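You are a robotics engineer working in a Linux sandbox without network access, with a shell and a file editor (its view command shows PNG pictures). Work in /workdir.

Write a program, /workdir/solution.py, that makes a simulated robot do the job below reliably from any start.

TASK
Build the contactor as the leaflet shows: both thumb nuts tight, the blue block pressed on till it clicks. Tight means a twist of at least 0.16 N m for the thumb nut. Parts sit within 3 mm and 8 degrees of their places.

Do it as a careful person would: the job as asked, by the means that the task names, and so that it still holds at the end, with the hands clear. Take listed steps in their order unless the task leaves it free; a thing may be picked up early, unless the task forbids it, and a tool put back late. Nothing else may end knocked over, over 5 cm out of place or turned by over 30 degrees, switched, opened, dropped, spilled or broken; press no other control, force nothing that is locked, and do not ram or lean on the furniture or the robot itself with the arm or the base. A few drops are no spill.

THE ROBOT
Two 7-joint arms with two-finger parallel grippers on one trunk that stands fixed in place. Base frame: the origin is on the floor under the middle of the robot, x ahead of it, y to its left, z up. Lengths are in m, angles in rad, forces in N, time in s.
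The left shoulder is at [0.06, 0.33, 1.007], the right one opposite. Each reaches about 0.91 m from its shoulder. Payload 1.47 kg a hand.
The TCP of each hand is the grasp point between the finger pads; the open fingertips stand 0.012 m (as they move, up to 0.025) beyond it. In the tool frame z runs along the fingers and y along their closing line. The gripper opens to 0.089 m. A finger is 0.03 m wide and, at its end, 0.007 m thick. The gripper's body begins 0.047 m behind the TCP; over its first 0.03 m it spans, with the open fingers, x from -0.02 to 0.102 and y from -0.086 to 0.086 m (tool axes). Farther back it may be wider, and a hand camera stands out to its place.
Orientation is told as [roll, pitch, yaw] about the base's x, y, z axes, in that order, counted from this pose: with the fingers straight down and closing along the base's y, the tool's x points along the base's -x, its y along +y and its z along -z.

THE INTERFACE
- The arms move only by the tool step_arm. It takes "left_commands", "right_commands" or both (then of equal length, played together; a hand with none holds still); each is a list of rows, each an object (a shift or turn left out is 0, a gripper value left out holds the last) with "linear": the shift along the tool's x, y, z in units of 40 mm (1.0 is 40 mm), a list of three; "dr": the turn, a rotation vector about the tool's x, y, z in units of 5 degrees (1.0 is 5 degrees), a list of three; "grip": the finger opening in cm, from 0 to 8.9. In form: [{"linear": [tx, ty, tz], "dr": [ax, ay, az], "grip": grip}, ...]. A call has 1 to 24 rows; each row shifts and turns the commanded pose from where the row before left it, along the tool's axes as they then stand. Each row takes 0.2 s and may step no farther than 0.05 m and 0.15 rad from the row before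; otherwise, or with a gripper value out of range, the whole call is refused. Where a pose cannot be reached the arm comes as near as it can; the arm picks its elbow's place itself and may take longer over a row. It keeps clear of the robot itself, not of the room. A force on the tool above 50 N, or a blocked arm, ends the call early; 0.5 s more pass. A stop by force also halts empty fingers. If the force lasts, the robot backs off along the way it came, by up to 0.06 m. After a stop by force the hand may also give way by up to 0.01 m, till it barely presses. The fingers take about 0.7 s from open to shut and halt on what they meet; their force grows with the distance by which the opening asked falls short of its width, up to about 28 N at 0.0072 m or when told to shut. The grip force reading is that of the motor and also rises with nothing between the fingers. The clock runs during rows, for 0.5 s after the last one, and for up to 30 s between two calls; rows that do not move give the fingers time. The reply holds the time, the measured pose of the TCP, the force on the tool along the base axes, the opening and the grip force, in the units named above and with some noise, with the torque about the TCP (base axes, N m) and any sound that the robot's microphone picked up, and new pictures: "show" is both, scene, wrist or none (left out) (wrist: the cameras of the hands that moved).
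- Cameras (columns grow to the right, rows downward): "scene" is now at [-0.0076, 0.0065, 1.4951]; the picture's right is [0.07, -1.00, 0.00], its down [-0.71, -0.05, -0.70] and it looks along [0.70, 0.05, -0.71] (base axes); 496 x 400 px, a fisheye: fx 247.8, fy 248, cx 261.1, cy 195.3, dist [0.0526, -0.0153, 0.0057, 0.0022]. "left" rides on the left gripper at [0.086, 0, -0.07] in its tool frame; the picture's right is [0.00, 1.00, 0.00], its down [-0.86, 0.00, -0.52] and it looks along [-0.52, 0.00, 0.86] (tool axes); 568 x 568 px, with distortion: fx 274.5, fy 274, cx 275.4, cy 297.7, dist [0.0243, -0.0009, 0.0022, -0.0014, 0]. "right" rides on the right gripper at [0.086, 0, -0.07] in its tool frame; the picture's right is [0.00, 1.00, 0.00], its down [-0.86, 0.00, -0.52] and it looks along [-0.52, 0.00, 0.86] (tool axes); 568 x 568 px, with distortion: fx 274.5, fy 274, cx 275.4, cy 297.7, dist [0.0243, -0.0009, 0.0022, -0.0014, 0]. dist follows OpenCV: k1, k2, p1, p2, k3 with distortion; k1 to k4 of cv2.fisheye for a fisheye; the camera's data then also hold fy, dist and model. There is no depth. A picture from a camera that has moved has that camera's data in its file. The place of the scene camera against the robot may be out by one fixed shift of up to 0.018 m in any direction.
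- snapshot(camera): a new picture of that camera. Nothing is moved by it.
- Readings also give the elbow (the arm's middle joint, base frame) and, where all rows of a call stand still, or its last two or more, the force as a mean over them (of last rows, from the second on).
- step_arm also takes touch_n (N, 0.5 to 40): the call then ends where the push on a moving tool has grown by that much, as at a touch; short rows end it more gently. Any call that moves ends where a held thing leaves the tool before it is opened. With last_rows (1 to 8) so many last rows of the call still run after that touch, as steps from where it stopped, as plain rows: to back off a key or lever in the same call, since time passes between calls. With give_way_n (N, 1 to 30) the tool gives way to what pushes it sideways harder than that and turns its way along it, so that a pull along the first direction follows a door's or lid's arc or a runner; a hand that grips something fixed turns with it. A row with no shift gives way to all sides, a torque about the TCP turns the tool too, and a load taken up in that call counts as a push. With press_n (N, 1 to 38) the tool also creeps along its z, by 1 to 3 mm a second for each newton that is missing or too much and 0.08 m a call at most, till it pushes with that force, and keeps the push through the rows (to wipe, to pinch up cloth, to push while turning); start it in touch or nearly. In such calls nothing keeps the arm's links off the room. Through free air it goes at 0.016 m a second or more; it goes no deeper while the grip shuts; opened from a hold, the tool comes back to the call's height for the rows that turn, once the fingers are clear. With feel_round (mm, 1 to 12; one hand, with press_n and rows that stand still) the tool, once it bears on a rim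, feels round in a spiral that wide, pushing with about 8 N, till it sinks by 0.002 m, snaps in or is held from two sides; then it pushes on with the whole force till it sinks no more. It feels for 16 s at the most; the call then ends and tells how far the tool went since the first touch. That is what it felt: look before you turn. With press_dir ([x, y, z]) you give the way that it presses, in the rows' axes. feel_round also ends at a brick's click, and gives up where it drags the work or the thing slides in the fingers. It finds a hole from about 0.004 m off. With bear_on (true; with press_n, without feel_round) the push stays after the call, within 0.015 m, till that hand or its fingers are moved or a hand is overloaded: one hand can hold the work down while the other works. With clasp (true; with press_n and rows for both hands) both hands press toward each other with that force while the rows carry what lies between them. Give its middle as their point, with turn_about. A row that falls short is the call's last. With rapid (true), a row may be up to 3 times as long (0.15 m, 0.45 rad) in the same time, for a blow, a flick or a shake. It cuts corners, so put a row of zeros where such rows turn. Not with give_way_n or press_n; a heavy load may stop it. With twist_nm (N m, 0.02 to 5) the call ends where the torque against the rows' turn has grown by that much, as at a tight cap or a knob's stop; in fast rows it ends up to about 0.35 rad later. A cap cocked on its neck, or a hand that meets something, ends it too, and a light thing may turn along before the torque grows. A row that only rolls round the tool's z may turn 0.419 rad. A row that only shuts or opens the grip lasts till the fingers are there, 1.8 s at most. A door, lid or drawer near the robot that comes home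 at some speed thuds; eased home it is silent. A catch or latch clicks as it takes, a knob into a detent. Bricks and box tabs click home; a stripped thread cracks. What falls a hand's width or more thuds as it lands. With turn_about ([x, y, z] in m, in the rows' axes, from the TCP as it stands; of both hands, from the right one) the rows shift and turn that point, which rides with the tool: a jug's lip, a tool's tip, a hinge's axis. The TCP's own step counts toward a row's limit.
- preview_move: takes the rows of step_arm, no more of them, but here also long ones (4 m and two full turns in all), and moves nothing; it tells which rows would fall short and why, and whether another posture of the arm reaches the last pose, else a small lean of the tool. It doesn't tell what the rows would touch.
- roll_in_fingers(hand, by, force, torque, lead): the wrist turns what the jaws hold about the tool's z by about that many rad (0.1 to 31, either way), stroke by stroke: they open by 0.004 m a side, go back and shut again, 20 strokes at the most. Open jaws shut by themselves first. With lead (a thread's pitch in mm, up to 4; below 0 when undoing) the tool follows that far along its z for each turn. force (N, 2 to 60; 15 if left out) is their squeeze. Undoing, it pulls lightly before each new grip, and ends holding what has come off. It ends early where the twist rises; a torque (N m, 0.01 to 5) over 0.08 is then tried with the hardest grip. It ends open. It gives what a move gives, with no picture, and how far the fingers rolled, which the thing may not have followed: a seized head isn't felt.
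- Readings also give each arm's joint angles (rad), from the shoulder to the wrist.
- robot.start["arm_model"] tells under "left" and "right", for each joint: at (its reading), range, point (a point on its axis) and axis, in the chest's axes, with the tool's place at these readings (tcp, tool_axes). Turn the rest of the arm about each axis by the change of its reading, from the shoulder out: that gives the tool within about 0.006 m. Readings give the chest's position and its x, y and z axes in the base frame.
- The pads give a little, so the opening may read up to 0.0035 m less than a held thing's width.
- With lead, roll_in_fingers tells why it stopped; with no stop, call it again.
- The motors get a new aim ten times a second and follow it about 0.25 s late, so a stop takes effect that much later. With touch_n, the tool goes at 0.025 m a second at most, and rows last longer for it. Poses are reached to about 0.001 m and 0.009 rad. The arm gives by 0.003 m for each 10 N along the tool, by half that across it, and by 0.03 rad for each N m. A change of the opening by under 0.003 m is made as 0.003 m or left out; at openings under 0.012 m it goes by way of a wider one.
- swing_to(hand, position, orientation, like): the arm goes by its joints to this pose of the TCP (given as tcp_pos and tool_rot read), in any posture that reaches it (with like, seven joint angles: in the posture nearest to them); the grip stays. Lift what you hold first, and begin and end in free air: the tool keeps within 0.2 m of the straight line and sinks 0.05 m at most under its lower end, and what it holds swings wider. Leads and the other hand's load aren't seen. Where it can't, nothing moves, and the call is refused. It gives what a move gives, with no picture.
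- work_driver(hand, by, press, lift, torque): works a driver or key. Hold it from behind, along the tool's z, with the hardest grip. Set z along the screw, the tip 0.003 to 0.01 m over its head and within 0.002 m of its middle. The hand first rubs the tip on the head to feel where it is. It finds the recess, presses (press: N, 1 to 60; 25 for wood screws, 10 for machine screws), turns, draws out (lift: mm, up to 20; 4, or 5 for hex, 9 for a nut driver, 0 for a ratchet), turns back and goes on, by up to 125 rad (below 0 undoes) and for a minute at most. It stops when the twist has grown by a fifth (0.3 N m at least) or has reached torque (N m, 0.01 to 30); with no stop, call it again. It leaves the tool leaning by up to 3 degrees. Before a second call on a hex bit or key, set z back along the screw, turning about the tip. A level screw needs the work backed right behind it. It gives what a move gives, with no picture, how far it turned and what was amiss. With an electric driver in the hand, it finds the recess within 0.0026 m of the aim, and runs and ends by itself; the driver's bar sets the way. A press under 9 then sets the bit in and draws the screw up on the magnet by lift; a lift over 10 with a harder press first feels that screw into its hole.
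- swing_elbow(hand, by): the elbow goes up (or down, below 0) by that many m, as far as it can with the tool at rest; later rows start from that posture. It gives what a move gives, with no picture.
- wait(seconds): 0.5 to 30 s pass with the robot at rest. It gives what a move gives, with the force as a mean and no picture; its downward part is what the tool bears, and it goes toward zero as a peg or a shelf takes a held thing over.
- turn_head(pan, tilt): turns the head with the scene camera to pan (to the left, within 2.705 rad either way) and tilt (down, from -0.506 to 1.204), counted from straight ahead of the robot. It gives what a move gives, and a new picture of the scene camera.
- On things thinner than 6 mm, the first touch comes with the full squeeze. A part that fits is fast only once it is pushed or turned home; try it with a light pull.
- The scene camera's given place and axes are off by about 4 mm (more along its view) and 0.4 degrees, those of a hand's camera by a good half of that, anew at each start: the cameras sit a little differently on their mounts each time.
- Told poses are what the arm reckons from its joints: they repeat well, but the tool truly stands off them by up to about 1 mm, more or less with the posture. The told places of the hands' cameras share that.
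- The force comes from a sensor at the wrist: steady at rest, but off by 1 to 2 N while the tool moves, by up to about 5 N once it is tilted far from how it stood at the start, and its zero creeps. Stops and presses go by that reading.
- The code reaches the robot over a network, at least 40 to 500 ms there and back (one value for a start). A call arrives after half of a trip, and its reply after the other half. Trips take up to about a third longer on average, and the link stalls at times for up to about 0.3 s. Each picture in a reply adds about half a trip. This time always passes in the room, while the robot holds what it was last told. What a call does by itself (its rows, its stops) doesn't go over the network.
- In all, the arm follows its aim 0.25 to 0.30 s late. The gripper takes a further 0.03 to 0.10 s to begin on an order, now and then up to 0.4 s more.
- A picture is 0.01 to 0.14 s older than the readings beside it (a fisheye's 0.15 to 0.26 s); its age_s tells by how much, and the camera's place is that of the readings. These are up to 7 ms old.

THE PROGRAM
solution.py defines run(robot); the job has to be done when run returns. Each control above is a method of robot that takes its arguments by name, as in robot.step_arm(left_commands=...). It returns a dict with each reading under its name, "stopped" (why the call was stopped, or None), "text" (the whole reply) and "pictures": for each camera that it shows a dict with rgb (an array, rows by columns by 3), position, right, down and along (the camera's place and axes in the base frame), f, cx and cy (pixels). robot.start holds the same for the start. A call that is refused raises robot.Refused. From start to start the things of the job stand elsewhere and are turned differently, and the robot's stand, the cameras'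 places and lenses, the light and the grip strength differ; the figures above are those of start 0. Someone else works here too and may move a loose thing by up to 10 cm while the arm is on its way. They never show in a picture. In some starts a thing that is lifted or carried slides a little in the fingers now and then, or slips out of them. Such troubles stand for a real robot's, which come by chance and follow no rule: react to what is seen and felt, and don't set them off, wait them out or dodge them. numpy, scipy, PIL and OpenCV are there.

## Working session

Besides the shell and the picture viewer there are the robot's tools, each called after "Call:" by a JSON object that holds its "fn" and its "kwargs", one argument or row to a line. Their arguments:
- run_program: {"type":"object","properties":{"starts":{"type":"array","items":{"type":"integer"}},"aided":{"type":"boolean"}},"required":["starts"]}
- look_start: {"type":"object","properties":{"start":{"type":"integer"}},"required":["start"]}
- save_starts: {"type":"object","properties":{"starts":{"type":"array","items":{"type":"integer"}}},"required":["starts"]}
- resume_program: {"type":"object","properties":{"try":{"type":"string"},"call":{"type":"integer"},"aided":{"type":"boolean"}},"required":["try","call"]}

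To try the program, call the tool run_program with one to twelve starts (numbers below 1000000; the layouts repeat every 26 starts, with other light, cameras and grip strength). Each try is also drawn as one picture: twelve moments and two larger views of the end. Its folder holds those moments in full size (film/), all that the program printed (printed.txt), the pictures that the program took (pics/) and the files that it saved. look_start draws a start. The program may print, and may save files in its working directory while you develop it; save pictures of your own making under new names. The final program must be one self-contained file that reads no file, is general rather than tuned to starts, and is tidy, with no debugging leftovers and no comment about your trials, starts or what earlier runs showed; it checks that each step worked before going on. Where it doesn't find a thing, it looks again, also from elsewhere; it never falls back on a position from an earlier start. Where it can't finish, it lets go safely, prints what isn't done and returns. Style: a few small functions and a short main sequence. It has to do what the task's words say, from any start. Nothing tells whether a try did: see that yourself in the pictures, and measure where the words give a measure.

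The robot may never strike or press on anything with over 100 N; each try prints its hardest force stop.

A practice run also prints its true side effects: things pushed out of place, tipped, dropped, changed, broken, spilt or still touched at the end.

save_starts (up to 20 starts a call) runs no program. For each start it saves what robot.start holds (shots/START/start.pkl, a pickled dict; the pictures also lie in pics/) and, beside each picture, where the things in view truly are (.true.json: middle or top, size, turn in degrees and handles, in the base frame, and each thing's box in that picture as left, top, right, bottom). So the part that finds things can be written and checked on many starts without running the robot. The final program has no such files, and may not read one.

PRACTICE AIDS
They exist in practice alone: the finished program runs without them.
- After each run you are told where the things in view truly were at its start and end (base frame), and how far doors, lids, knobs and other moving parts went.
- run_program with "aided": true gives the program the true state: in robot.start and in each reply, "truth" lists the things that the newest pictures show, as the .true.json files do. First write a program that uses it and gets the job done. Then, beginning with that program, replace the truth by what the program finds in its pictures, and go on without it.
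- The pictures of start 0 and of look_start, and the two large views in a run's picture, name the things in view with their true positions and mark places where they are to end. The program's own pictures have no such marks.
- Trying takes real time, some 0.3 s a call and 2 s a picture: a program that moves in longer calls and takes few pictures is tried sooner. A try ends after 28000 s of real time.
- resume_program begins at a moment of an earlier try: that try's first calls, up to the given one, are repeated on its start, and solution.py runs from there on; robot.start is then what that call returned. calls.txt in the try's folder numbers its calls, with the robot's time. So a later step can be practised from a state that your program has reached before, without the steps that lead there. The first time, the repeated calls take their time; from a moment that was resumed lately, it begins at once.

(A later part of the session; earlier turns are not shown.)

```bash
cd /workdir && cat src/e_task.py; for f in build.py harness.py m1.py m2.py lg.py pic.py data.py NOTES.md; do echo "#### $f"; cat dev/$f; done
```

```text
# ---------------------------------------------------------------- the job

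# How each part is held: (heading against the part, x, y and height of the fingertips on it, width), in mm.
HOLDS = {
    'base': (90, STUD, 0, 85, 6), 'pad': (0, 0, 0, 3.5, 18), 'core': (0, 0, 0, 18, 18), 'coil': (0, 0, 0, 2, 46),
    'spring': (0, 0, 0, 30, 13), 'carrier': (90, 0, 0, 18, 10), 'housing': (0, 0, 0, 50, 58),
    'terminal': (90, 0, 2, 2, 14), 'bridge': (90, 0, 0, 2, 14), 'cover': (0, 0, 0, 16, 58),
    'nut': (0, 0, 0, 3, 23), 'block': (90, 0, 0, 6, 44),
}
FAR_HOLDS = {'housing': (90, 0, -6.5, 73, 5), 'cover': (90, 0, 10, 37, 20)}
WORK = pose(0.615, 0.008, BENCH, -90)
KIT = {'left': dict(housing=1, carrier=1, coil=1, pad=1, core=1, spring=2),
       'right': dict(cover=1, block=1, bridge=3, terminal=6, nut=2)}


def overhead(grasp):
    """A pose from which the camera looks steeply down on what the fingers would hold at `grasp`."""
    x, y, z, heading, tilt, _ = hand_figures(grasp)
    back = 0.06 * (1 - tilt / 45)
    return pose(x, y, 0, heading) @ hand_pose(-back, 0, max(z + 0.04, CLEAR + 0.025), 0, tilt)


def faced(part, yaw):
    """Of the part's poses that look alike, the one nearest to that yaw."""
    now = yaw_of(part.pose)
    return part.pose @ pose(yaw=yaw + wrap(now - yaw, SYMMETRY[part.kind]) - now)


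class Job:
    def __init__(self, robot):
        self.left, self.right = Arm(robot, 'left'), Arm(robot, 'right')
        self.loose, self.built = [], []

    @property
    def parts(self):
        return self.built + self.loose

    def gather(self, photos, kind, count):
        found = sorted((s for photo in photos for s in spot(photo, kind, self.parts)), key=lambda s: -s[0])
        new = []
        for score, part in found:
            if score > 0.36 and len(new) < count and all(norm(part.middle - p.middle) > 0.015 for p in new):
                part.pose = faced(part, -90)
                new.append(part)
        self.loose += new
        return new

    def survey(self, arm):
        y = 0.27 * arm.sign
        photos = [arm.look(hand_pose(0.56, y, 1.0, 0, 25)), arm.look(hand_pose(0.67, y, 0.98, 0, 31))]
        parts = [p for kind, count in KIT[arm.side].items() for p in self.gather(photos, kind, count) if kind != 'spring']
        for headings in ((0, 35), (90, -90)):
            photos += [arm.look(hand_pose(0.63, y, 0.89, heading)) for heading in headings]
            arm.mount = arm.mount @ fit(photos, parts, doubt(5, 0.3, 0, 5), self.parts, (10, 7, 5, 3, 2, 2), doubt(3, 3, 0.4, 0.4))
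        say('mount', fig(arm.mount), len(parts), min(support(photos, p, self.parts) for p in parts))

    def grasp_pose(self, arm, part, hold, heading):
        axis, x, y, z, width = hold
        heading += wrap(yaw_of(part.pose) + axis - heading, min(SYMMETRY[part.kind], 180))
        for tilt in range(0, 41, 4):
            tips = apply(part.pose, np.array([x, y, z + 15 * np.sin(np.radians(tilt))]) * MM)
            grasp = hand_pose(*tips, heading, tilt) @ pose(z=-fingertip(width * MM))
            if arm.reaches(grasp) and arm.reaches(raised(grasp, 0.04)):
                return grasp
        raise Trouble('out of reach')

    def pick(self, arm, part, hold, heading):
        width = hold[4] * MM
        arm.grip(width + 0.012)
        arm.travel(overhead(self.grasp_pose(arm, part, hold, heading)))
        photos = [arm.look()]
        before = part.pose
        fit(photos, [part], doubt(5, 0, 0, 5), self.parts, (10, 10, 6, 4, 2))
        photos.append(arm.look(raised(self.grasp_pose(arm, part, hold, heading), part.shape.high[2] - hold[3] * MM + 0.01)))
        fit(photos, [part], doubt(3, 2, 0, 3), self.parts)
        say('seen', part.kind, fig(part.pose), 'moved', fig(inv(before) @ part.pose), [round(support([p], part, self.parts), 2) for p in photos])
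        if support(photos[1:], part, self.parts) < 0.45:
            raise Trouble('not there')
        grasp = self.grasp_pose(arm, part, hold, heading)
        reply = arm.move(grasp, 0.005, touch_n=5)
        if reply['stopped']:
            say('STOP', (arm.pose - grasp)[:3, 3] * 1000)
        arm.grip(0)
        held = inv(arm.pose) @ part.pose
        say('gripped', arm.gap, arm.force, hand_figures(arm.pose)[3:], fig(held))
        held = self.in_hand(arm, arm.look(), part, held)
        arm.move(raised(arm.aim, 0.012), 0.005)
        part.pose = arm.pose @ held
        return held

    def in_hand(self, arm, photo, part, held):
        part.pose = arm.pose @ held
        fit([photo], [part], doubt(0.7, 0.05, 0.1, 1), self.parts)
        say('in hand', fig(inv(arm.pose) @ part.pose), round(support([photo], part, self.parts), 2), arm.gap, arm.force)
        return inv(arm.pose) @ part.pose

    def put_down(self, arm, part, held, place):
        goal = place @ inv(held)
        arm.move(raised(goal, arm.aim[2, 3] - goal[2, 3]), 0.01)
        arm.look()
        arm.move(raised(goal, -0.001), 0.003, touch_n=4)
        arm.grip(arm.gap + 0.012)
        part.pose = place
        arm.move(raised(arm.aim, 0.04))

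    def refind(self, arm, kind):
        arm.grip(0.089)
        for y in (0.27, 0.03):
            arm.travel(hand_pose(0.56, y * arm.sign, 1.0, 0, 25))
            new = self.gather([arm.look()], kind, 1)
            if new:
                return new[0]
        raise Trouble('not found')

    def bring_base(self):
        arm = self.right
        for _ in range(4):
            arm.travel(hand_pose(0.58, -0.03, 1.0, 0, 25))
            base, = self.gather([arm.look()], 'base', 1)
            self.loose.remove(base)
            base.pose[2, 3] = BENCH
            if norm((base.pose - WORK)[:2, 3]) < 0.01:
                break
            try:
                self.put_down(arm, base, self.pick(arm, base, HOLDS['base'], 0), WORK)
            except Trouble as t:
                say('TROUBLE', t)
        self.built.append(base)

    def carry(self, arm, part, held, mate, seat, entry):
        load = arm.pose[2, 3] - fingertip(arm.gap) - part.pose[2, 3]
        hover = raised(mate.pose @ seat @ inv(held), entry + 0.008)
        view = overhead(hover)
        arm.travel(raised(view, CLEAR + fingertip(arm.gap) + load - view[2, 3]), load)
        photos = [arm.look()]
        self.in_hand(arm, photos[0], part, held)
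        fit(photos, [mate], doubt(3, 0, 0, 3), self.parts)
        say('mate', fig(mate.pose), round(support(photos, mate, self.parts), 2))
        hover = raised(mate.pose @ seat @ inv(held), entry + 0.008)
        arm.travel(hover, load)
        photos.append(arm.look())
        self.in_hand(arm, photos[1], part, held)
        fit(photos, [mate], doubt(2, 1, 0, 2), self.parts)
        say('mate', fig(mate.pose), [round(support([p], mate, self.parts), 2) for p in photos])
        return held

    def insert(self, arm, goal, entry, short):
        for dx, dy in [(0, 0), (0, 0), (1, 0), (0, 1), (-1, 0), (0, -1), (1, 1), (-1, 1), (-1, -1), (1, -1)]:
            aim = pose(dx * MM, dy * MM) @ goal
            arm.move(raised(aim, entry + 0.002))
            reply = arm.move(raised(aim, max(entry - 0.005, short)), 0.001, touch_n=2)
            say('peck', dx, dy, (arm.pose - goal)[:3, 3] * 1000, arm.force, bool(reply['stopped']))
            if not reply['stopped']:
                break
        else:
            raise SystemExit('no entry')
        reply = arm.move(raised(aim, short), 0.002, touch_n=4)
        say('down', (arm.pose - goal)[:3, 3] * 1000, arm.force, bool(reply['stopped']))

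    def install(self, arm, kind, heading, mate, seat, entry, short):
        mate = next(p for p in self.built if p.kind == mate)
        part = min((p for p in self.loose if p.kind == kind), key=lambda p: abs(wrap(yaw_of(p.pose) - yaw_of(mate.pose @ seat))) // 45 + abs(p.pose[1, 3]))
        for _ in range(4):
            try:
                if kind in FAR_HOLDS and part.pose[0, 3] > 0.73:
                    place = part.pose @ pose(-0.045 if kind == 'cover' else 0.02, -0.16)
                    self.put_down(arm, part, self.pick(arm, part, FAR_HOLDS[kind], 0), place)
                held = self.pick(arm, part, HOLDS[kind], heading)
                held = self.carry(arm, part, held, mate, seat, entry * MM)
                self.held = held; self.goal = mate.pose @ seat @ inv(held); mark(self, 'hover')
                self.insert(arm, mate.pose @ seat @ inv(held), entry * MM, short * MM)
                break
            except Trouble as t:
                say('TROUBLE', t)
                self.loose.remove(part)
                arm.park()
                part = self.refind(arm, kind)
        arm.look()
        arm.grip(arm.gap + 0.008)
        part.pose = mate.pose @ seat
        self.loose.remove(part)
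        self.built.append(part)
        photos = [arm.look(raised(arm.aim, max(0.02, CLEAR + 0.025 - arm.aim[2, 3])))]
        photos.append(arm.look(overhead(hand_pose(*part.middle))))
        fit(photos, [mate], doubt(2, 2, 0, 2), self.parts)
        fit(photos, [part], doubt(2, 2, 1, 2), self.parts)
        say('seated', fig(inv(mate.pose) @ part.pose), [round(support([p], part, self.parts), 2) for p in photos])
        arm.park()


#### build.py
import sys,pickle,base64,glob
# usage: build.py devmain.py [try call]
src=''.join(open(f).read() for f in sorted(glob.glob('/workdir/src/*.py')))
res=None
if len(sys.argv)>2:
    log,st=pickle.load(open(f'/workdir/runs/{sys.argv[2]}/log.pkl','rb'));n=int(sys.argv[3]);res=(n,base64.b64encode(st[n][1]).decode());print(st[n][0])
open('/workdir/solution.py','w').write(src+open('/workdir/dev/harness.py').read()+f'\nRESUME={res!r}\n'+open(sys.argv[1]).read())
#### harness.py

# ======== DEV HARNESS
import pickle, base64, sys, traceback
np.set_printoptions(precision=2, suppress=True, linewidth=170)
class Spy:
    def __init__(s, robot, n=0):
        s._r=robot; s.start=robot.start; s.Refused=robot.Refused; s.n=n; s.log={}
    def __getattr__(s, name):
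        if name.startswith('_'): raise AttributeError(name)
        f=getattr(s._r,name)
        def call(**kw):
            r=f(**kw); s.n+=1; s.last=r
            q=dict(r); q['pictures']={k:{a:b for a,b in v.items() if a!='rgb'} for k,v in r.get('pictures',{}).items()}
            s.log[s.n]=(name,kw,q)
            if r.get('stopped') and 'left the tool' in r['stopped']: say('LOST')
            return r
        return call
    def __reduce__(s): return (int,())
def fig(T):
    e=Rotation.from_matrix(T[:3,:3]).as_euler('xyz',degrees=True); return np.r_[T[:3,3]*1000,e].round(1)
def say(*a): print(f'[{SPY.n}]',*a)
def note(r):
    skip=('time_s','left_','right_','chest','head','truth','left j','right j')
    return ' / '.join(l[:330] for l in r['text'].split('\n') if l and not l.startswith(skip))[:700]
def plain(o):
    if isinstance(o,Part): return ('Part',{k:v for k,v in o.__dict__.items() if k!='shape'})
    if isinstance(o,Arm): return ('Arm',{k:v for k,v in o.__dict__.items() if k!='robot'})
    if isinstance(o,list): return [plain(x) for x in o]
    return o
def unplain(o):
    if isinstance(o,tuple) and o[0]=='Part':
        p=Part(o[1]['kind'],None); p.__dict__.update(o[1]); return p
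    if isinstance(o,tuple) and o[0]=='Arm':
        a=Arm.__new__(Arm); a.__dict__.update(o[1]); a.robot=SPY; return a
    if isinstance(o,list): return [unplain(x) for x in o]
    return o
STATES={}
def mark(job,tag):
    STATES[SPY.n]=(tag,pickle.dumps({k:plain(v) for k,v in job.__dict__.items()})); say('=====',tag,'t',SPY.last['time_s'] if SPY.log else '')
def run(robot):
    global SPY
    SPY=Spy(robot,RESUME[0] if RESUME else 0); job=None
    try:
        if RESUME:
            job=Job.__new__(Job); job.__dict__.update({k:unplain(v) for k,v in pickle.loads(base64.b64decode(RESUME[1])).items()})
        devmain(SPY,job)
    except BaseException: print(traceback.format_exc()[-1500:])
    pickle.dump((SPY.log,STATES),open('log.pkl','wb'))
#### m1.py
ST=[('L','pad',90,'base',pose(z=.006),16,13.5),('L','core',90,'base',pose(z=.014),8,-3),('L','coil',90,'base',pose(z=.024),26,-3),
    ('L','spring',0,'base',pose(-.062,z=.008),120,24),('L','spring',0,'base',pose(.062,z=.008),120,24),('L','carrier',0,'base',pose(z=.052),72,-8),
    ('L','housing',90,'base',pose(z=.006),52,-3)]
ST+=[('R','terminal',0,'housing',pose(x*MM,s*PEG*MM,.072,0 if s>0 else 180),8,-2) for s in (-1,1) for x in POLES]
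ST+=[('R','bridge',0,'carrier',pose(x*MM,0,.039),13,-2) for x in POLES]
ST+=[('R','cover',-90,'base',pose(z=.078),18,-3),('R','nut',0,'base',pose(-.062,z=.114),14,0)]
def devmain(robot,job):
    if job is None:
        job=Job(robot);L,R=job.left,job.right
        L.park();R.park()
        job.survey(L);L.park();job.survey(R)
        mark(job,'base');job.bring_base();R.park()
    for a in ST[len(job.built)-1:]:
        mark(job,a[1]);job.install(job.left if a[0]=='L' else job.right,*a[1:])
    mark(job,'end')
#### m2.py
def ex(r): return {k:v for k,v in r.items() if not k.startswith(('left','right','chest','head','truth','pictures','text','stops so')) and (v or ' ' in k)}
def screw(job,arm,goal):
    robot=arm.robot
    r=arm.move(raised(goal,.004),.001,touch_n=2);say('touch',(arm.pose-goal)[:3,3]*1000)
    r=arm.step([{}]*3,arm.aim,press_n=6,feel_round=3);say('feel',(arm.pose-goal)[:3,3]*1000,arm.force,ex(r))
    arm.look()
    for i in range(4):
        r=arm.read(robot.roll_in_fingers(hand='right',by=25,lead=1.0,torque=0.22));say('roll',(arm.pose-goal)[:3,3]*1000,hand_figures(arm.pose)[3:],arm.gap,r['right_moment'],ex(r))
        arm.look();say([(t['name'],t['centre'],t['yaw']) for t in SPY.last['truth'] if 'nut' in t['name'] or 'base' in t['name']])
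        if 'twist' in r['text'] or 'tight' in r['text']: break
def devmain(robot,job):
    arm=job.right
    screw(job,arm,job.goal)
    mark(job,'screwed')
#### lg.py
import sys,pickle,numpy as np
# usage: lg.py try a b [name substrings]
log,st=pickle.load(open(f'/workdir/runs/{sys.argv[1]}/log.pkl','rb'))
for n in range(int(sys.argv[2]),int(sys.argv[3])+1):
    if n not in log: continue
    name,kw,r=log[n];h=kw.get('hand') or ('left' if 'left_commands' in kw else 'right')
    o={k:v for k,v in kw.items() if not k.endswith('commands') and k not in('hand','position','orientation','like')}
    tr=[(t['centre'],t['yaw'],t['tilt']) for t in r.get('truth',[]) if any(s in t['name'] for s in sys.argv[4:])]
    extra={k:v for k,v in r.items() if not k.startswith(('left','right','chest','head','time','truth','pictures','text')) and v}
    print(n,h[0],name[:5],len(kw.get(h+'_commands',[])),o or '',r[h+'_tcp_pos'],r[h+'_tool_rot'],r[h+'_finger_gap'],r[h+'_wrist_force'],*tr,extra or '')
#### pic.py
import sys;sys.path.insert(0,'/workdir/dev')
from data import *
# usage: pic.py scale cols crop(x0,y0,x1,y1 or -) try:n,n,n ...
sc,cols=float(sys.argv[1]),int(sys.argv[2]);c=[0,0,568,568] if sys.argv[3]=='-' else list(map(int,sys.argv[3].split(',')))
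ims=[]
for a in sys.argv[4:]:
    t,ns=a.split(':');log,st=runlog(t)
    for n in ns.split(','):
        r,h=reply_at(log,int(n));im=cv2.resize(r['pictures'][h]['rgb'][c[1]:c[3],c[0]:c[2],::-1],None,fx=sc,fy=sc,interpolation=cv2.INTER_CUBIC if sc>=1 else cv2.INTER_AREA)
        cv2.putText(im,f'{t[4:]}:{n}',(3,14),0,.45,(0,255,255),1);ims.append(im)
while len(ims)%cols: ims.append(ims[0]*0)
cv2.imwrite('/workdir/pics/a.png',np.vstack([np.hstack(ims[i:i+cols]) for i in range(0,len(ims),cols)]))
#### data.py
import pickle,glob,sys
import numpy as np
NAMES={'contactor base':'base','buffer pad':'pad','magnet core':'core','contactor coil':'coil','return spring':'spring','armature carrier':'carrier','contactor housing':'housing','copper terminal':'terminal','contact bridge':'bridge','arc cover':'cover','thumb nut':'nut','auxiliary block':'block'}
def truths(replies):
    out=[]
    for r in replies:
        for t in r.get('truth',[]):
            k=NAMES.get(t['name'])
            if k is None: continue
            if not any(k==o[0] and np.hypot(o[1]-t['centre'][0],o[2]-t['centre'][1])<.004 for o in out):
                out.append((k,t['centre'][0],t['centre'][1],t['foot_top_z'][0],t['yaw']))
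    return out
def load(s):
    st,L=pickle.load(open(f'runs/009_start{s}/log.pkl','rb'))
    return st,L,truths([r for h,r in L])
STARTS=(27,31,32,35,40,44,46,47)
LEFT=[('pad',.584,.196),('core',.659,.196),('coil',.599,.326),('spring',.684,.301),('spring',.684,.351),('carrier',.744,.231),('housing',.829,.292)]
RIGHT=[('terminal',x,y) for y in(-.16,-.21,-.26) for x in(.574,.658)]+[('bridge',.73,y) for y in(-.16,-.21,-.26)]+[('cover',.825,-.27),('block',.735,-.35),('nut',.645,-.32),('nut',.645,-.38)]
def complete(TR):
    out=[t for t in TR if t[0]=='base'][:1]
    for lay,first,dy in((LEFT,[t for t in TR if t[0]=='pad'][0],90),(RIGHT,max([t for t in TR if t[0]=='terminal' and t[4]>0],key=lambda t:t[2]),-90)):
        a=np.radians(first[4]+dy)
        for k,x,y in lay:
            u,v=x-lay[0][1],y-lay[0][2]
            out.append((k,first[1]+u*np.cos(a)-v*np.sin(a),first[2]+u*np.sin(a)+v*np.cos(a),.748,np.degrees(a)+(90 if x==.574 else -90)))
    return out
_load=load
def load(s):
    st,L,TR=_load(s);return st,L,complete(TR)
import cv2,os
def runlog(t):
    log,st=pickle.load(open(f'/workdir/runs/{t}/log.pkl','rb'))
    files=sorted((f for f in glob.glob(f'/workdir/runs/{t}/pics/*.png') if not os.path.basename(f).startswith('000_')),key=lambda f:int(os.path.basename(f).split('_')[0]))
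    want=[(n,h) for n,(a,k,r) in log.items() for h in r['pictures']]
    if len(want)!=len(files): print('pics',len(want),len(files))
    for (n,h),f in zip(want,files): log[n][2]['pictures'][h]['file']=f
    return log,st
def reply_at(log,n):
    r=log[n][2];h,=r['pictures'];r=dict(r);p=dict(r['pictures'][h]);p['rgb']=cv2.imread(p['file'])[:,:,::-1].copy();r['pictures']={h:p};return r,h
#### NOTES.md
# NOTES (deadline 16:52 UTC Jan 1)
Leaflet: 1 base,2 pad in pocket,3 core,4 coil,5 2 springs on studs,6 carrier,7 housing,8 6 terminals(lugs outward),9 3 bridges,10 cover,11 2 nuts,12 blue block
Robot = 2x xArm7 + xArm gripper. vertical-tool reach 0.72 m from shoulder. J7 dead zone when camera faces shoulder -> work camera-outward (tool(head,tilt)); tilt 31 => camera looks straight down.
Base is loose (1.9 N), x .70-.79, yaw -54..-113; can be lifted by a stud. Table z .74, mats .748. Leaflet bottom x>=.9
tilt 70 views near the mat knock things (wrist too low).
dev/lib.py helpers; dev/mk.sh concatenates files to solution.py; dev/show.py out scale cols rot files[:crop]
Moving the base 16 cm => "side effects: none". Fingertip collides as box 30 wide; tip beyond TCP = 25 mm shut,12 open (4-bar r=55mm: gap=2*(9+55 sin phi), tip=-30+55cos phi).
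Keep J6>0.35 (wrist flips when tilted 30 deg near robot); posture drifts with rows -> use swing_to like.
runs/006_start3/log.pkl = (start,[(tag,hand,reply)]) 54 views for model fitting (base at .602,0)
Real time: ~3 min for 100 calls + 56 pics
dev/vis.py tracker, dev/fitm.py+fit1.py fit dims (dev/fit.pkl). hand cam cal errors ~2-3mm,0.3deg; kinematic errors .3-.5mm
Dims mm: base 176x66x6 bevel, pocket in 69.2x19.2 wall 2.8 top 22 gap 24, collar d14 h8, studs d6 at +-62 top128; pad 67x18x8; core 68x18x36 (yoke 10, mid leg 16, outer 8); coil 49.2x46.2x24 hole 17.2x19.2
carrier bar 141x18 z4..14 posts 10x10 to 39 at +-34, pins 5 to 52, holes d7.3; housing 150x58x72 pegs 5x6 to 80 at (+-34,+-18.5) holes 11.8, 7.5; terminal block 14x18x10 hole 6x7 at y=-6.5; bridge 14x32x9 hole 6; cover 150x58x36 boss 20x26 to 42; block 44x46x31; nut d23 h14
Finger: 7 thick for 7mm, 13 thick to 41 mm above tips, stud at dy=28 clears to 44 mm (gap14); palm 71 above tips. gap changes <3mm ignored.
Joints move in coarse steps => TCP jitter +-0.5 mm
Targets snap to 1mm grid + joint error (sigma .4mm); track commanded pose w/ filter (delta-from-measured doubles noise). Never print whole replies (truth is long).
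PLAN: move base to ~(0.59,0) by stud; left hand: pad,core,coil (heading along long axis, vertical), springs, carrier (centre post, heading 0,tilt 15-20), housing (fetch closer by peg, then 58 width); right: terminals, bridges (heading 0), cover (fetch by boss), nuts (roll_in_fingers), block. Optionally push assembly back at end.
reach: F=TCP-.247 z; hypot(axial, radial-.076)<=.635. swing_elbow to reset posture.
runs/009_start{27,31,32,35,40,44,46,47} (9 views per hand): survey+calib views log.pkl (aided truth)
run_program runs starts in parallel (8 starts 2.3 min). each start prints ~1.5k tokens. swing_elbow does not fix small swivel
FINAL program is assembled from src/*.py (a_head, b_shapes, c_vision, d_arm, e_task) by dev/mk.sh
dev/build.py dev/mN.py [try call] builds solution.py = src/*.py + dev/harness.py + devmain; dev/lg.py try a b names -> call log with truth
Slip trouble is real: reply['stopped'] has 'the held thing left the tool' (start 3, base carry). 213 calls = 7 min real.
dev/pic.py scale cols crop|- try:n,n -> pics/a.png (by call number). Stud hides held part at hover with heading 90. Drops seen in starts 3 and 27 -> need general recovery (lying parts: relocate, then tilt -25 -> +55)
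run 012_start31 (aided; marks 'hover' at 147 spring, 251 housing, 552 nut): first-peck entry nearly always. seats: pad 6, core 13.1, coil 24.3, spring 7.7, carrier 53.6, cover 78; nut rests ~6 above. Spring catches at +103 (inner ledge), housing at +42 (coil top) -> need multi-catch pecking. Unverified housing -> 118 N hit: guard all descents.
Housing swings 18deg when lifted by peg (drag with 3mm lift); cover by boss is stable (lift over block!). Shove happens between overhead look and close look, may put part adjacent to another (start 44). reply['heard']='thud'. Base fit can lock 3mm off along its length.
```

```bash
cd /workdir && ls pics runs/012_start31 runs/013_start31 runs/012_start31/film && cat runs/013_start31/printed.txt | cut -c1-700 && nproc && free -g
```

```text
pics:
a.png
b.png
sc0.png
sc9.png

runs/012_start31:
calls.txt
film
film.png
log.pkl
pics
printed.txt
solution.py

runs/012_start31/film:
00_0s.png
01_46s.png
02_94s.png
03_131s.png
04_188s.png
05_261s.png
06_326s.png
07_450s.png
08_619s.png
09_766s.png
10_896s.png
11_1040s.png

runs/013_start31:
calls.txt
film
film.png
log.pkl
pics
printed.txt
solution.py
[553] touch [ 0.92 -0.61 13.23]
[554] feel [-0.28 -0.71  5.83] [-0.8  0.4 -0.6] {'stopped': 'stopped in row 3 (right hand): it sank and bears again, or is held from two sides; the commanded pose is now the measured one', 'time_s': 1017.7, 'the right tool went since the first touch': [-0.0014, -0.0002, -0.0076], 'stopped in row 3 (right hand)': 'it sank and bears again, or is held from two sides; the commanded pose is now the measured one'}
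[556] roll [-0.08  0.09  3.23] [-124.71    0.4     0.17] 0.0359 [0.02, -0.04, 0.03] {'time_s': 1081.4, 'fingers rolled': 17.802, 'strokes': 7}
[557] [('contactor base', [0.617, 0.008, 0.804], -92.0)]
[558] roll [ 0.22 -0.01  1.03] [-125.11    0.23   -0.57] 0.0359 [0.03, -0.03, 0.03] {'time_s': 1143.1, 'fingers rolled': 15.708, 'strokes': 6}
[559] [('contactor base', [0.617, 0.008, 0.804], -92.0)]
[560] roll [-0.98 -0.61  1.03] [26.91 -0.57  0.11] 0.0365 [0.03, -0.05, 0.05] {'stopped': 'the twist at the wrist rose to the torque asked for', 'time_s': 1178.1, 'fingers rolled': 4.485, 'strokes': 4}
[561] [('contactor base', [0.617, 0.008, 0.804], -91.0)]
[561] ===== screwed t 1179.1
2
               total        used        free      shared  buff/cache   available
Mem:               3           0           3           0           0           3
Swap:              0           0           0
```

View /workdir/start0/pics/000_scene.png

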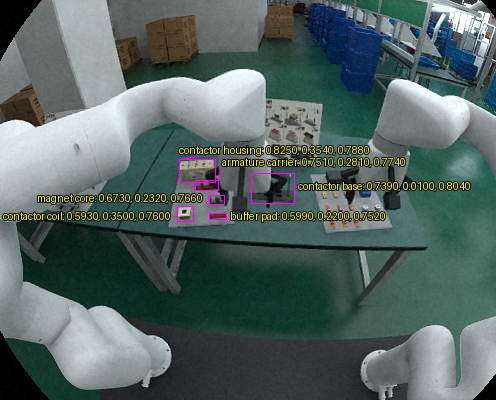

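View /workdir/runs/013_start31/film.png

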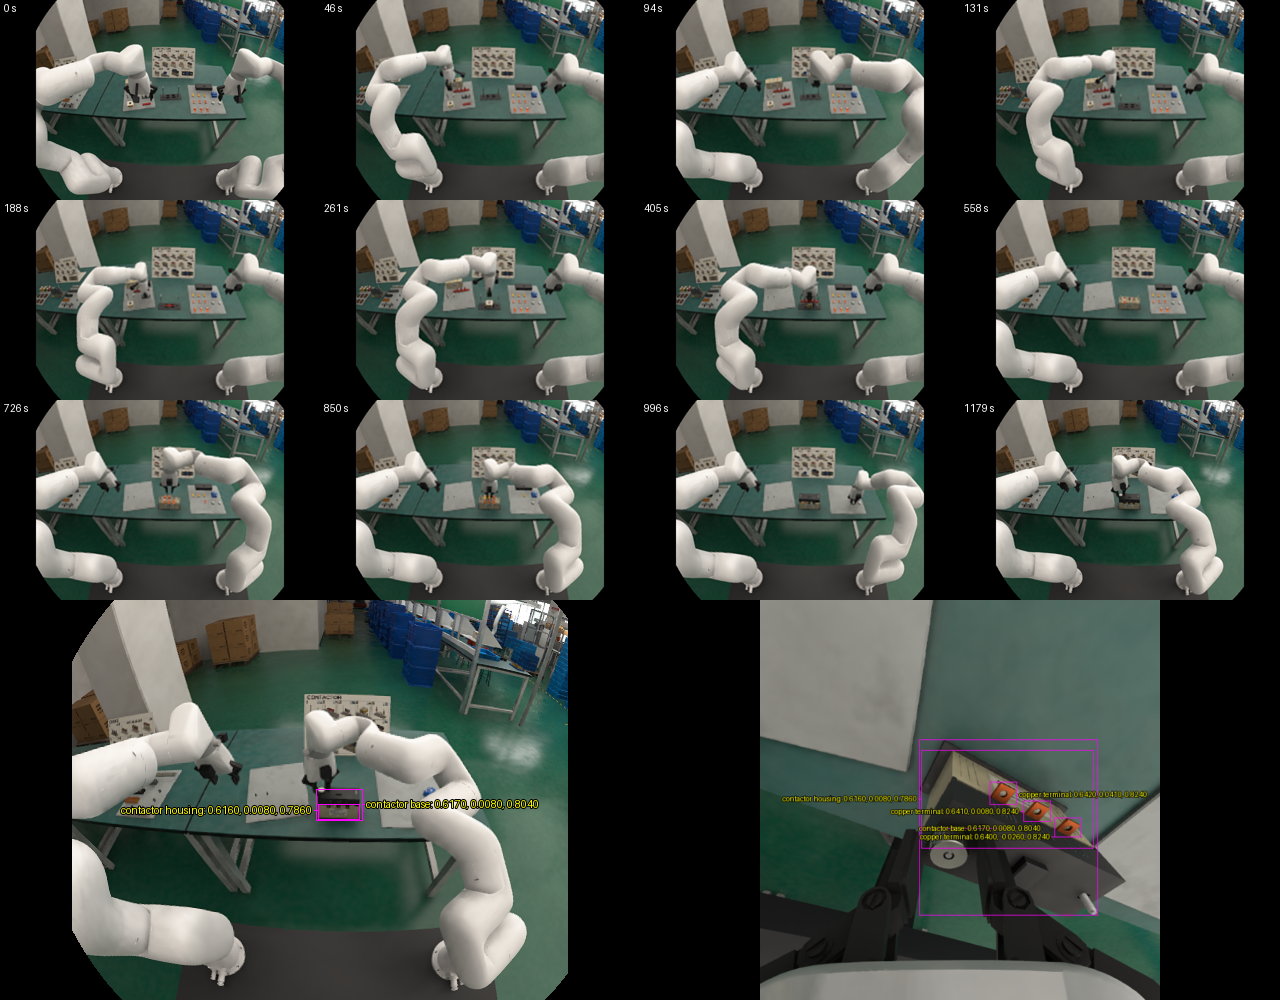

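```bash
cd /workdir && cat runs/012_start31/printed.txt | cut -c1-200 | head -220; ls runs/004_start6/pics runs/005_start3/pics
```

```text
[17] mount [-2.  -1.2  0.8 -0.   0.2  0.4] 5 0.8424507658643327
[32] mount [ 3.1 -0.2 -0.2 -0.3  0.2 -0. ] 13 0.8848263254113345
[32] ===== base t 80.2
[40] seen base [717.   -1.5 741.1  -0.   -0.  -84.4] moved [-1.   2.3  1.1 -0.  -0.   0.4] [0.84, 0.83]
[42] gripped 0.0059 [-0.5 -0.9  0.3] [5.59 7.91 0.  ] [-12.1 -62.2 110.6 172.1  -0.   90. ]
[43] in hand [-11.8 -62.4 110.7 172.1   0.2  89.9] 0.85 0.0059 [-0.7 -1.3  0.2]
[54] ===== pad t 124.6
[59] seen pad [626.8 188.1 748.6  -0.    0.  -78.1] moved [-0.1 -0.3  0.2 -0.   0.   0. ] [1.0, 0.95]
[61] gripped 0.0181 [-0.2  0.4  0.3] [101.79   0.11  -0.11] [  0.2   0.3  28.4 179.9   0.1 179.9]
[62] in hand [  0.    0.1  28.4 179.9   0.1 179.7] 0.94 0.0181 [-0.1  0.2  0.3]
[66] in hand [ -0.2  -0.1  28.5 179.9   0.1 179.8] 0.86 0.0181 [ 0.2  0.2 -0.1]
[66] mate [615.3   7.8 740.    0.    0.  -90. ] 0.86
[69] in hand [ -0.1  -0.5  28.4 179.9   0.1 179.5] 0.9 0.0181 [0.1 0.3 0.1]
[69] mate [615.2   7.8 741.    0.    0.  -90. ] [0.79, 0.86]
[69] ===== hover t 152.3
[71] peck 0 0 [ 0.38  0.17 13.69] [0.  0.2 0.1] False
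[72] down [ 0.38  0.27 13.79] [0.1 0.3 0. ] False
[78] seated [-0.3  0.1  4.8  0.1 -0.1 -0.7] [0.9, 0.98]
[80] ===== core t 170.9
[85] seen core [700.1 203.6 748.8  -0.   -0.  -77.8] moved [-0.1 -0.4  0.1 -0.  -0.   0.3] [0.79, 0.72]
[87] gripped 0.0181 [0.4 0.6 1.1] [102.08  -0.11   0.11] [  -0.8    0.3   42.9 -179.9   -0.1  179.9]
[88] in hand [  -0.8   -0.    42.9 -179.9   -0.1 -180. ] 0.64 0.0181 [0.5 0.5 1.2]
[92] in hand [  -0.8   -0.5   42.9 -179.8   -0.1 -179.6] 0.68 0.0181 [ 0.1  0.  -2. ]
[92] mate [615.2   7.6 740.7   0.    0.  -90. ] 0.84
[95] in hand [  -0.3   -0.2   42.9 -179.9   -0.1 -179.9] 0.79 0.0181 [ 0.3  0.1 -2. ]
[95] mate [615.2   8.  740.6   0.    0.  -90.1] [0.7, 0.83]
[95] ===== hover t 202.7
[97] peck 0 0 [0.08 0.38 2.63] [ 0.2  0.2 -2. ] False
[98] down [ 0.18 -0.02  0.53] [ 0.   0.  -1.5] True
[104] seated [ 0.1  0.2 13.1 -0.4  0.  -0. ] [0.86, 0.72]
[106] ===== coil t 221.9
[111] seen coil [614.5 318.6 748.6  -0.   -0.  -78. ] moved [-0.1 -0.3  0.   0.  -0.   0. ] [1.0, 0.97]
[113] gripped 0.0456 [0.4 0.1 0.2] [102.08   0.11  -0.11] [  -0.2   -0.5   24.7  179.9    0.1 -179.9]
[114] in hand [  -0.4   -0.5   24.7  179.9    0.1 -179.9] 0.87 0.0456 [ 0.5 -0.1  0.2]
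[118] in hand [  -0.5   -0.2   24.7  179.9    0.1 -179.7] 0.96 0.0456 [ 0.2  0.2 -1.6]
[118] mate [615.3   7.8 740.9   0.    0.  -90.1] 0.79
[121] in hand [  -0.7   -0.7   24.7  179.9    0.2 -179.7] 0.98 0.0456 [ 0.   0.3 -1.5]
[121] mate [615.    8.1 740.9   0.    0.  -90. ] [0.76, 0.82]
[121] ===== hover t 250.0
[123] peck 0 0 [ 0.33  0.48 20.69] [ 0.2  0.2 -1.3] False
[124] down [ 0.93 -0.12  0.69] [0.3 0.  0.1] True
[130] seated [ 0.3  0.  24.3  0.2  0.1  0.1] [1.0, 1.0]
[132] ===== spring t 271.4
[137] seen spring [703.  311.6 746.3  -0.    0.  -90.2] moved [-0.5  1.7 -1.7 -0.   0.  -0.1] [0.52, 0.62]
[139] gripped 0.0127 [0.1 0.4 0.3] [-0.09 -0.11 -0.17] [   0.1   -0.2   54.7 -179.9   -0.2   90.1]
[140] in hand [  -0.6   -0.7   54.7 -179.9   -0.2   90.1] 0.29 0.0127 [0.2 0.3 0. ]
[144] in hand [  -0.9    0.    54.7 -179.9   -0.2   90.1] 0.23 0.0127 [ 0.   0.2 -0.1]
[144] mate [615.8   7.8 740.8   0.    0.  -90.1] 0.84
[147] in hand [  -1.2   -0.5   54.7 -179.9   -0.2   90.1] 0.36 0.0127 [ 0.1  0.3 -0.1]
[147] mate [615.9   8.  741.4   0.    0.  -90.1] [0.87, 0.81]
[147] ===== hover t 298.9
[149] peck 0 0 [  0.08  -0.71 114.82] [0.  0.2 0. ] False
[150] down [  0.08  -0.41 102.62] [0.1 0.1 0.4] True
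[156] seated [-61.5   0.8   7.7   0.2  -1.1   0.1] [0.74, 0.62]
[158] ===== spring t 316.1
[163] seen spring [693.2 360.4 746.8  -0.   -0.  -90. ] moved [-1.7  2.9 -1.2 -0.  -0.   0.3] [0.61, 0.66]
[165] gripped 0.0127 [0.1 0.4 0.4] [-0.02 -0.23 -0.17] [   0.5   -0.7   54.3 -179.8   -0.2   90. ]
[166] in hand [   0.3   -1.1   54.3 -179.8   -0.2   90. ] 0.29 0.0127 [0.2 0.3 0.2]
[170] in hand [  -0.7   -0.5   54.3 -179.8   -0.2   90. ] 0.3 0.0127 [ 0.3  0.1 -0.1]
[170] mate [615.7   7.1 740.9   0.    0.  -90. ] 0.79
[173] in hand [  -0.1   -1.2   54.3 -179.8   -0.2   90. ] 0.26 0.0127 [-0.1  0.   0.3]
[173] mate [615.7   7.1 741.    0.    0.  -90. ] [0.83, 0.7]
[173] ===== hover t 345.2
[175] peck 0 0 [  0.6   -0.23 115.22] [0.1 0.2 0.1] False
[176] down [  0.7   -0.33 103.82] [0.2 0.1 0.5] True
[182] seated [60.4  0.   7.7 -0.2  0.2  0. ] [0.76, 0.48]
[184] ===== carrier t 363.5
[189] seen carrier [776.4 255.8 748.3   0.    0.  -78. ] moved [-0.3 -0.1  0.  -0.  -0.   0. ] [0.76, 0.88]
[191] gripped 0.01 [0.1 0.6 0.3] [11.78  7.96 -0.4 ] [ -2.5   0.5  45.1 172.   -0.4  89.8]
[192] in hand [ -2.6  -0.5  45.  172.1  -0.3  89.9] 0.89 0.01 [-0.1  0.5  0.3]
[196] in hand [ -2.3  -0.8  44.9 172.1  -0.2  89.9] 0.9 0.01 [-0.1  0.3 -0.9]
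[196] mate [615.6   7.7 740.7   0.    0.  -90. ] 0.84
[199] in hand [ -2.5  -0.7  44.9 172.1  -0.2  90. ] 0.87 0.01 [ 0.1  0.3 -0.7]
[199] mate [615.7   7.7 741.4   0.    0.  -90. ] [0.9, 0.85]
[199] ===== hover t 392.1
[201] peck 0 0 [ 0.38 -0.2  66.45] [-0.1  0.3 -0.6] False
[203] down [-0.22 -0.7   0.75] [0.  0.5 0.8] True
[209] seated [ 0.3  0.1 53.6 -0.   0.   0. ] [0.84, 0.82]
[211] ===== housing t 416.1
[216] seen housing [847.3 331.8 748.6   0.    0.  -78.1] moved [ 0.  -0.2  0.3 -0.   0.  -0. ] [0.82, 0.84]
[218] gripped 0.0051 [-0.3 -0.4  0. ] [12.12 24.29  0.  ] [-25.7  -0.2  98.5 155.7   0.1  90.2]
[219] in hand [-25.9  -0.4  98.3 155.7   0.2  90.3] 0.84 0.0051 [-0.4 -0.4  0.1]
[231] seen housing [696.  279.8 748.5   0.    0.  -78. ] moved [-0.4  1.   0.2  0.   0.   0.1] [0.17, 0.21]
[231] TROUBLE not there
[241] seen housing [718.8 284.4 748.4   0.   -0.  -78. ] moved [ 0.1 -0.7  0.4  0.  -0.  -0. ] [0.89, 0.91]
[243] gripped 0.0581 [0.  0.2 0.1] [101.79   0.11   0.  ] [ -0.1  -0.2  71.4 180.    0.1 179.8]
[244] in hand [  -0.1   -0.4   71.3 -180.     0.1  179.8] 0.86 0.0581 [ 0.1  0.2 -0.1]
[248] in hand [   0.1   -0.4   71.1 -180.     0.1  179.8] 0.9 0.0581 [-0.2  0.3 -1.4]
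[248] mate [615.3   8.  740.6   0.    0.  -90.1] 0.74
[251] in hand [  -0.2   -0.2   71.2 -179.9    0.4  179.8] 0.91 0.0581 [-0.2  0.2 -1.6]
[251] mate [615.5   8.2 740.7   0.    0.  -90. ] [0.0, 0.94]
[251] ===== hover t 490.7
[253] peck 0 0 [ 0.48  0.06 47.15] [-0.1 -0.1 -1.4] False
[254] down [ 0.68 -0.14 41.85] [-0.3  0.   0.3] True
[260] seated [ 0.5  0.   4.   0.1 -0.7 -0.2] [0.2, 0.09]
[262] ===== terminal t 511.0
[267] seen terminal [ 583.  -189.5  747.9    0.     0.    89.5] moved [-0.1  0.1 -0.4  0.   0.  -0.1] [0.96, 0.97]
[269] gripped 0.014 [ 0.1  0.1 -0.2] [-0.21 -0.    0.29] [  1.9  -0.1  26.6 180.   -0.3 -89.7]
[270] in hand [   1.1   -0.8   26.6 -179.9   -0.3  -90. ] 0.95 0.014 [ 0.   0.  -0.2]
[274] in hand [   1.6   -0.9   26.6 -179.9   -0.3  -90.1] 0.92 0.014 [-0.1 -0.1 -0.5]
[274] mate [615.8   8.2 744.9   0.1  -0.7 -89.9] 0.1
[277] in hand [   1.2   -0.7   26.6 -180.    -0.3  -90. ] 0.71 0.014 [ 0.  -0.1 -0.4]
[277] mate [616.    7.6 745.9   0.1  -0.7 -91.6] [0.06, 0.88]
[277] ===== hover t 538.1
[279] peck 0 0 [-0.79  0.1   2.31] [ 0.  -0.1 -0.3] False
[280] down [-0.59  0.7   0.71] [0.1 0.1 0.5] True
[286] seated [-34.2 -18.2  72.8  -0.1  -0.5 180. ] [0.98, 0.99]
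[288] ===== terminal t 555.6
[293] seen terminal [ 582.7 -239.5  748.     0.    -0.    89.1] moved [-0.2 -0.1 -0.1  0.   0.  -0.5] [1.0, 0.97]
[295] gripped 0.014 [0.  0.1 0. ] [-0.89  0.11  0.  ] [   1.4   -1.    27.1 -179.9   -0.   -90. ]
[296] in hand [   1.2   -0.7   27.  -179.8   -0.   -90.2] 0.95 0.014 [-0.1  0.   0.1]
[300] in hand [   1.2   -0.6   27.  -179.8   -0.   -90.2] 0.96 0.014 [-0.2  0.  -0.3]
[300] mate [615.8   7.7 745.9   0.1  -0.7 -91.8] 0.89
[303] in hand [   1.2   -0.6   27.  -179.8   -0.   -90.2] 0.93 0.014 [-0.4 -0.2 -0.4]
[303] mate [615.8   7.7 746.    0.1  -0.7 -91.7] [0.89, 0.85]
[303] ===== hover t 582.2
[305] peck 0 0 [-0.19  0.01  2.44] [-0.2  0.1 -0.4] False
[306] down [0.11 0.11 0.24] [-0.6  0.5  2.8] False
[312] seated [  0.  -18.1  72.   -0.1  -0.9 179.3] [0.92, 0.99]
[314] ===== terminal t 600.3
[319] seen terminal [ 582.5 -289.5  748.4    0.     0.    89.4] moved [-0.2 -0.2  0.1  0.  -0.  -0.1] [1.0, 0.96]
[321] gripped 0.014 [-0.2 -0.3 -0.1] [-0.38  0.11  0.  ] [   2.2    0.2   26.3 -179.9   -0.   -89.7]
[322] in hand [   1.7   -0.7   26.3 -179.8   -0.   -90. ] 0.98 0.014 [-0.2 -0.2 -0.2]
[326] in hand [   1.6   -0.2   26.3 -179.8   -0.   -89.9] 0.91 0.014 [-0.1 -0.1 -0.2]
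[326] mate [615.7   7.5 745.9   0.1  -0.7 -91.9] 0.85
[329] in hand [   1.5   -0.8   26.3 -179.8   -0.   -90.1] 0.89 0.014 [-0.1 -0.1 -0.3]
[329] mate [615.8   7.6 746.2   0.1  -0.7 -91.8] [0.92, 0.84]
[329] ===== hover t 624.6
[331] peck 0 0 [0.34 0.06 2.45] [-0.1  0.  -0.4] False
[332] down [ 0.34  0.16 -0.35] [-0.3 -0.1  1.9] False
[338] seated [ 33.7 -18.2  70.9  -0.   -0.9 179.2] [0.96, 0.98]
[340] ===== terminal t 641.8
[345] seen terminal [ 655.  -190.   748.2    0.     0.   -90.4] moved [ 0.1 -0.1 -0.1 -0.  -0.   0.1] [1.0, 0.99]
[347] gripped 0.014 [-1.5 -0.2  2.1] [-0.32 -0.   -0.11] [ -2.1  -0.6  27.9 180.   -0.1  90.1]
[348] in hand [ -2.   -0.6  27.9 180.   -0.1  90.5] 0.97 0.014 [0.  0.  1.9]
[352] in hand [ -2.5  -0.9  27.9 180.   -0.1  90.6] 0.93 0.014 [-0.2 -0.2 -0.4]
[352] mate [615.7   7.6 746.1   0.1  -0.7 -91.8] 0.91
[355] in hand [  -2.3   -0.3   27.9 -180.    -0.1   90. ] 0.98 0.014 [ 0.1 -0.1 -0.3]
[355] mate [615.7   7.5 745.8   0.1  -0.7 -91.7] [0.93, 0.96]
[355] ===== hover t 669.4
[357] peck 0 0 [ 0.51 -0.03  2.91] [ 0.   0.  -0.3] False
[358] down [ 0.71 -0.23  0.81] [0.2 0.1 0.3] True
[364] seated [-34.   18.7  72.   -1.    0.4   0.3] [0.99, 0.97]
[366] ===== terminal t 686.9
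[371] seen terminal [ 654.8 -240.   748.5    0.     0.   -90.4] moved [ 0.1  0.   0.2  0.   0.  -0.2] [1.0, 1.0]
[373] gripped 0.014 [ 0.1 -0.1  0.1] [-0.72 -0.11  0.  ] [  -1.7   -0.6   26.6 -179.9    0.    89.7]
[374] in hand [  -1.7   -0.9   26.6 -179.9   -0.    90.5] 0.99 0.014 [0.1 0.1 0.1]
[378] in hand [  -2.    -0.9   26.6 -179.9   -0.    90.4] 0.98 0.014 [ 0.1  0.  -0.5]
[378] mate [615.7   7.8 745.8   0.1  -0.7 -91.7] 0.9
[381] in hand [  -1.2   -0.9   26.6 -179.9   -0.    90.8] 0.98 0.014 [ 0.1 -0.1 -0.4]
[381] mate [615.8   8.  746.2   0.1  -0.7 -91.7] [0.94, 0.89]
[381] ===== hover t 712.1
[383] peck 0 0 [0.23 0.39 2.89] [ 0.1  0.1 -0.4] False
[384] down [0.63 0.19 0.09] [-0.9 -0.9  3. ] False
[390] seated [ 0.  18.8 71.6 -1.   0.3  0.5] [0.99, 0.99]
[392] ===== terminal t 729.3
[397] seen terminal [ 654.3 -290.   748.1   -0.    -0.   -90.6] moved [ 0.1 -0.1 -0.  -0.  -0.  -0.3] [1.0, 0.99]
[399] gripped 0.014 [ 0.1 -0.1  0. ] [-0.78  0.11  0.17] [ -1.6  -0.7  27.1 179.9   0.2  89.8]
[400] in hand [ -1.7  -0.9  27.1 179.9   0.2  90.5] 0.96 0.014 [ 0.2 -0.1  0.1]
[404] in hand [ -1.9  -0.6  27.1 179.9   0.2  90.3] 0.97 0.014 [ 0.   0.  -0.3]
[404] mate [616.1   7.8 746.1   0.1  -0.7 -91.7] 0.93
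[407] in hand [ -2.   -0.7  27.1 179.9   0.2  90.5] 0.97 0.014 [ 0.1  0.  -0.3]
[407] mate [616.1   7.9 746.7   0.1  -0.7 -91.6] [0.97, 0.96]
[407] ===== hover t 756.4
[409] peck 0 0 [-0.68 -0.12  2.5 ] [ 0.1  0.1 -0.4] False
[410] down [-0.38 -0.12 -1.1 ] [0.7 0.1 1.6] False
[416] seated [34.4 18.2 71.2 -0.9 -0.1  0.6] [0.99, 0.99]
[418] ===== bridge t 773.7
[423] seen bridge [ 732.9 -190.6  748.1   -0.     0.   -90.6] moved [ 0.2 -0.2 -0.2 -0.   0.  -0.3] [1.0, 1.0]
[425] gripped 0.014 [ 0.1 -0.2  0.2] [-0.72 -0.11  0.  ] [   0.2   -0.9   27.1 -179.9    0.    89.9]
[426] in hand [  -0.    -0.7   27.1 -179.9    0.    90.6] 1.0 0.014 [ 0.1 -0.1  0.2]
[430] in hand [  -0.    -1.    27.1 -179.9    0.    90.7] 1.0 0.014 [ 0.  -0.1 -0.4]
[430] mate [616.    8.  794.2  -0.    0.  -90.6] 0.71
[433] in hand [   0.2   -0.4   27.1 -179.9    0.    90.5] 0.98 0.014 [ 0.1 -0.1 -0.2]
[433] mate [616.6   8.1 794.   -0.    0.  -91.7] [0.85, 0.85]
[433] ===== hover t 799.7
[435] peck 0 0 [-0.49 -0.08  8.22] [ 0.1  0.  -0.3] False
[436] down [-0.39 -0.28  1.02] [-0.2 -0.1  0.6] True
[442] seated [-33.7  -0.4  39.4  -0.4   0.6   0.9] [1.0, 1.0]
[444] ===== bridge t 817.0
[449] seen bridge [ 732.7 -240.4  748.1    0.     0.   -90.7] moved [-0.  -0.  -0.1 -0.   0.  -0.2] [1.0, 1.0]
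[451] gripped 0.014 [ 0.  -0.1  0. ] [-0.89 -0.17 -0.17] [  -0.2    0.4   26.5 -179.8   -0.2   89.8]
[452] in hand [  -0.3   -0.8   26.5 -179.8   -0.2   90.6] 1.0 0.014 [-0.1 -0.1  0. ]
[456] in hand [  -0.5   -0.8   26.5 -179.9   -0.2   90.8] 0.99 0.014 [ 0.1 -0.1 -0.5]
[456] mate [617.    8.3 794.1  -0.    0.  -92.2] 0.77
[459] in hand [   0.    -0.8   26.5 -179.9   -0.2   90.8] 1.0 0.014 [ 0.   0.  -0.4]
[459] mate [616.8   8.4 794.1  -0.    0.  -91.7] [0.78, 0.87]
[459] ===== hover t 843.2
[461] peck 0 0 [0.13 0.06 8.32] [-0.1  0.1 -0.3] False
[462] down [0.23 0.26 0.92] [ 0.  -0.2  0.3] True
[468] seated [-0.   0.5 40.7  0.   0.1  0.6] [1.0, 0.98]
[470] ===== bridge t 860.4
[475] seen bridge [ 732.4 -290.8  748.3    0.    -0.   -90.6] moved [ 0.3  0.   0.2 -0.   0.  -0. ] [1.0, 1.0]
[477] gripped 0.014 [-0.1 -0.2  0.2] [-0.38 -0.11  0.23] [   0.4    0.7   27.  -179.9    0.2   90.2]
[478] in hand [   0.5   -0.8   27.  -179.9    0.2   90.7] 0.97 0.014 [-0.1  0.   0.2]
[482] in hand [   0.5   -0.4   27.  -179.9    0.2   90.8] 1.0 0.014 [-0.2 -0.1 -0.5]
[482] mate [616.8   8.1 794.6  -0.    0.  -91.7] 0.75
[485] in hand [   0.2   -0.8   27.  -179.9    0.2   90.8] 0.84 0.014 [-0.1 -0.2 -0.3]
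[485] mate [616.9   8.1 794.7  -0.    0.  -91.7] [0.65, 0.89]
[485] ===== hover t 886.7
[487] peck 0 0 [-0.16  0.07  7.74] [-0.3  0.1 -0.4] False
[488] down [0.44 0.47 0.84] [-0.6 -0.3  0.4] True
[494] seated [33.8 -0.4 38.7 -0.6 -0.3  0.6] [1.0, 0.98]
[496] ===== cover t 904.8
[501] seen cover [ 827.6 -301.2  748.6   -0.    -0.   -90.5] moved [ 0.   0.6  0.3 -0.   0.   0. ] [0.94, 0.9]
[503] gripped 0.02 [-0.4 -0.2  0.2] [-0.61 20.11  0.17] [-23.7  -0.3  61.1 159.9   0.1  89.9]
[504] in hand [-23.9  -0.2  61.1 159.9   0.1  89.9] 0.89 0.02 [-0.3  0.  -0.1]
[516] seen cover [ 667.3 -255.5  748.6   -0.     0.   -90.5] moved [ 0.7 -0.2  0.3  0.   0.   0. ] [0.83, 0.87]
[518] gripped 0.0581 [ 0.   0.2 -0.2] [-90.33   0.29  -0.29] [   0.1   -0.2   37.4 -179.7   -0.3    0.1]
[519] in hand [   0.3    0.6   37.4 -179.7   -0.3    0.2] 0.78 0.0581 [-0.5 -0.5  0.3]
[523] in hand [   0.4    0.4   37.5 -179.7   -0.3    0.2] 0.8 0.0581 [-0.2  0.1 -1. ]
[523] mate [615.2   8.6 740.9   0.    0.  -90.6] 1.0
[526] in hand [   0.3    0.7   37.4 -179.7   -0.4    0.2] 0.76 0.0581 [-0.1 -0.2 -1. ]
[526] mate [616.4   7.9 740.9   0.    0.  -91.8] [0.0, 1.0]
[526] ===== hover t 961.8
[528] peck 0 0 [ 0.1  -0.1  13.23] [-0.2 -0.1 -0.9] False
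[529] down [0.4  0.3  2.63] [-0.4 -0.1 -0.9] True
[535] seated [ 0.  -0.1 78.  -0.   0.1  0.1] [0.85, 0.78]
[537] ===== nut t 982.7
[542] seen nut [ 647.1 -349.9  748.5    0.     0.   -87.1] moved [ 0.   0.2  0.6  0.  -0.   0. ] [1.0, 0.86]
runs/004_start6/pics:
000_left.json
000_left.png
000_right.json
000_right.png
000_scene.json
000_scene.png
002_right.json
002_right.png
004_right.json
004_right.png
005_right.json
005_right.png
006_right.json
006_right.png
007_right.json
007_right.png
009_right.json
009_right.png
010_right.json
010_right.png
011_right.json
011_right.png
011_scene.json
011_scene.png

runs/005_start3/pics:
000_left.json
000_left.png
000_right.json
000_right.png
000_scene.json
000_scene.png
004_left.json
004_left.png
005_left.json
005_left.png
006_left.json
006_left.png
008_left.json
008_left.png
009_left.json
009_left.png
010_left.json
010_left.png
011_left.json
011_left.png
013_left.json
013_left.png
014_left.json
014_left.png
015_left.json
015_left.png
017_left.json
017_left.png
018_left.json
018_left.png
021_right.json
021_right.png
022_right.json
022_right.png
023_right.json
023_right.png
025_right.json
025_right.png
026_right.json
026_right.png
027_right.json
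027_right.png
028_right.json
028_right.png
030_right.json
030_right.png
031_right.json
031_right.png
032_right.json
032_right.png
035_right.json
035_right.png
038_right.json
038_right.png
039_right.json
039_right.png
043_right.json
043_right.png
044_right.json
044_right.png
046_right.json
046_right.png
```

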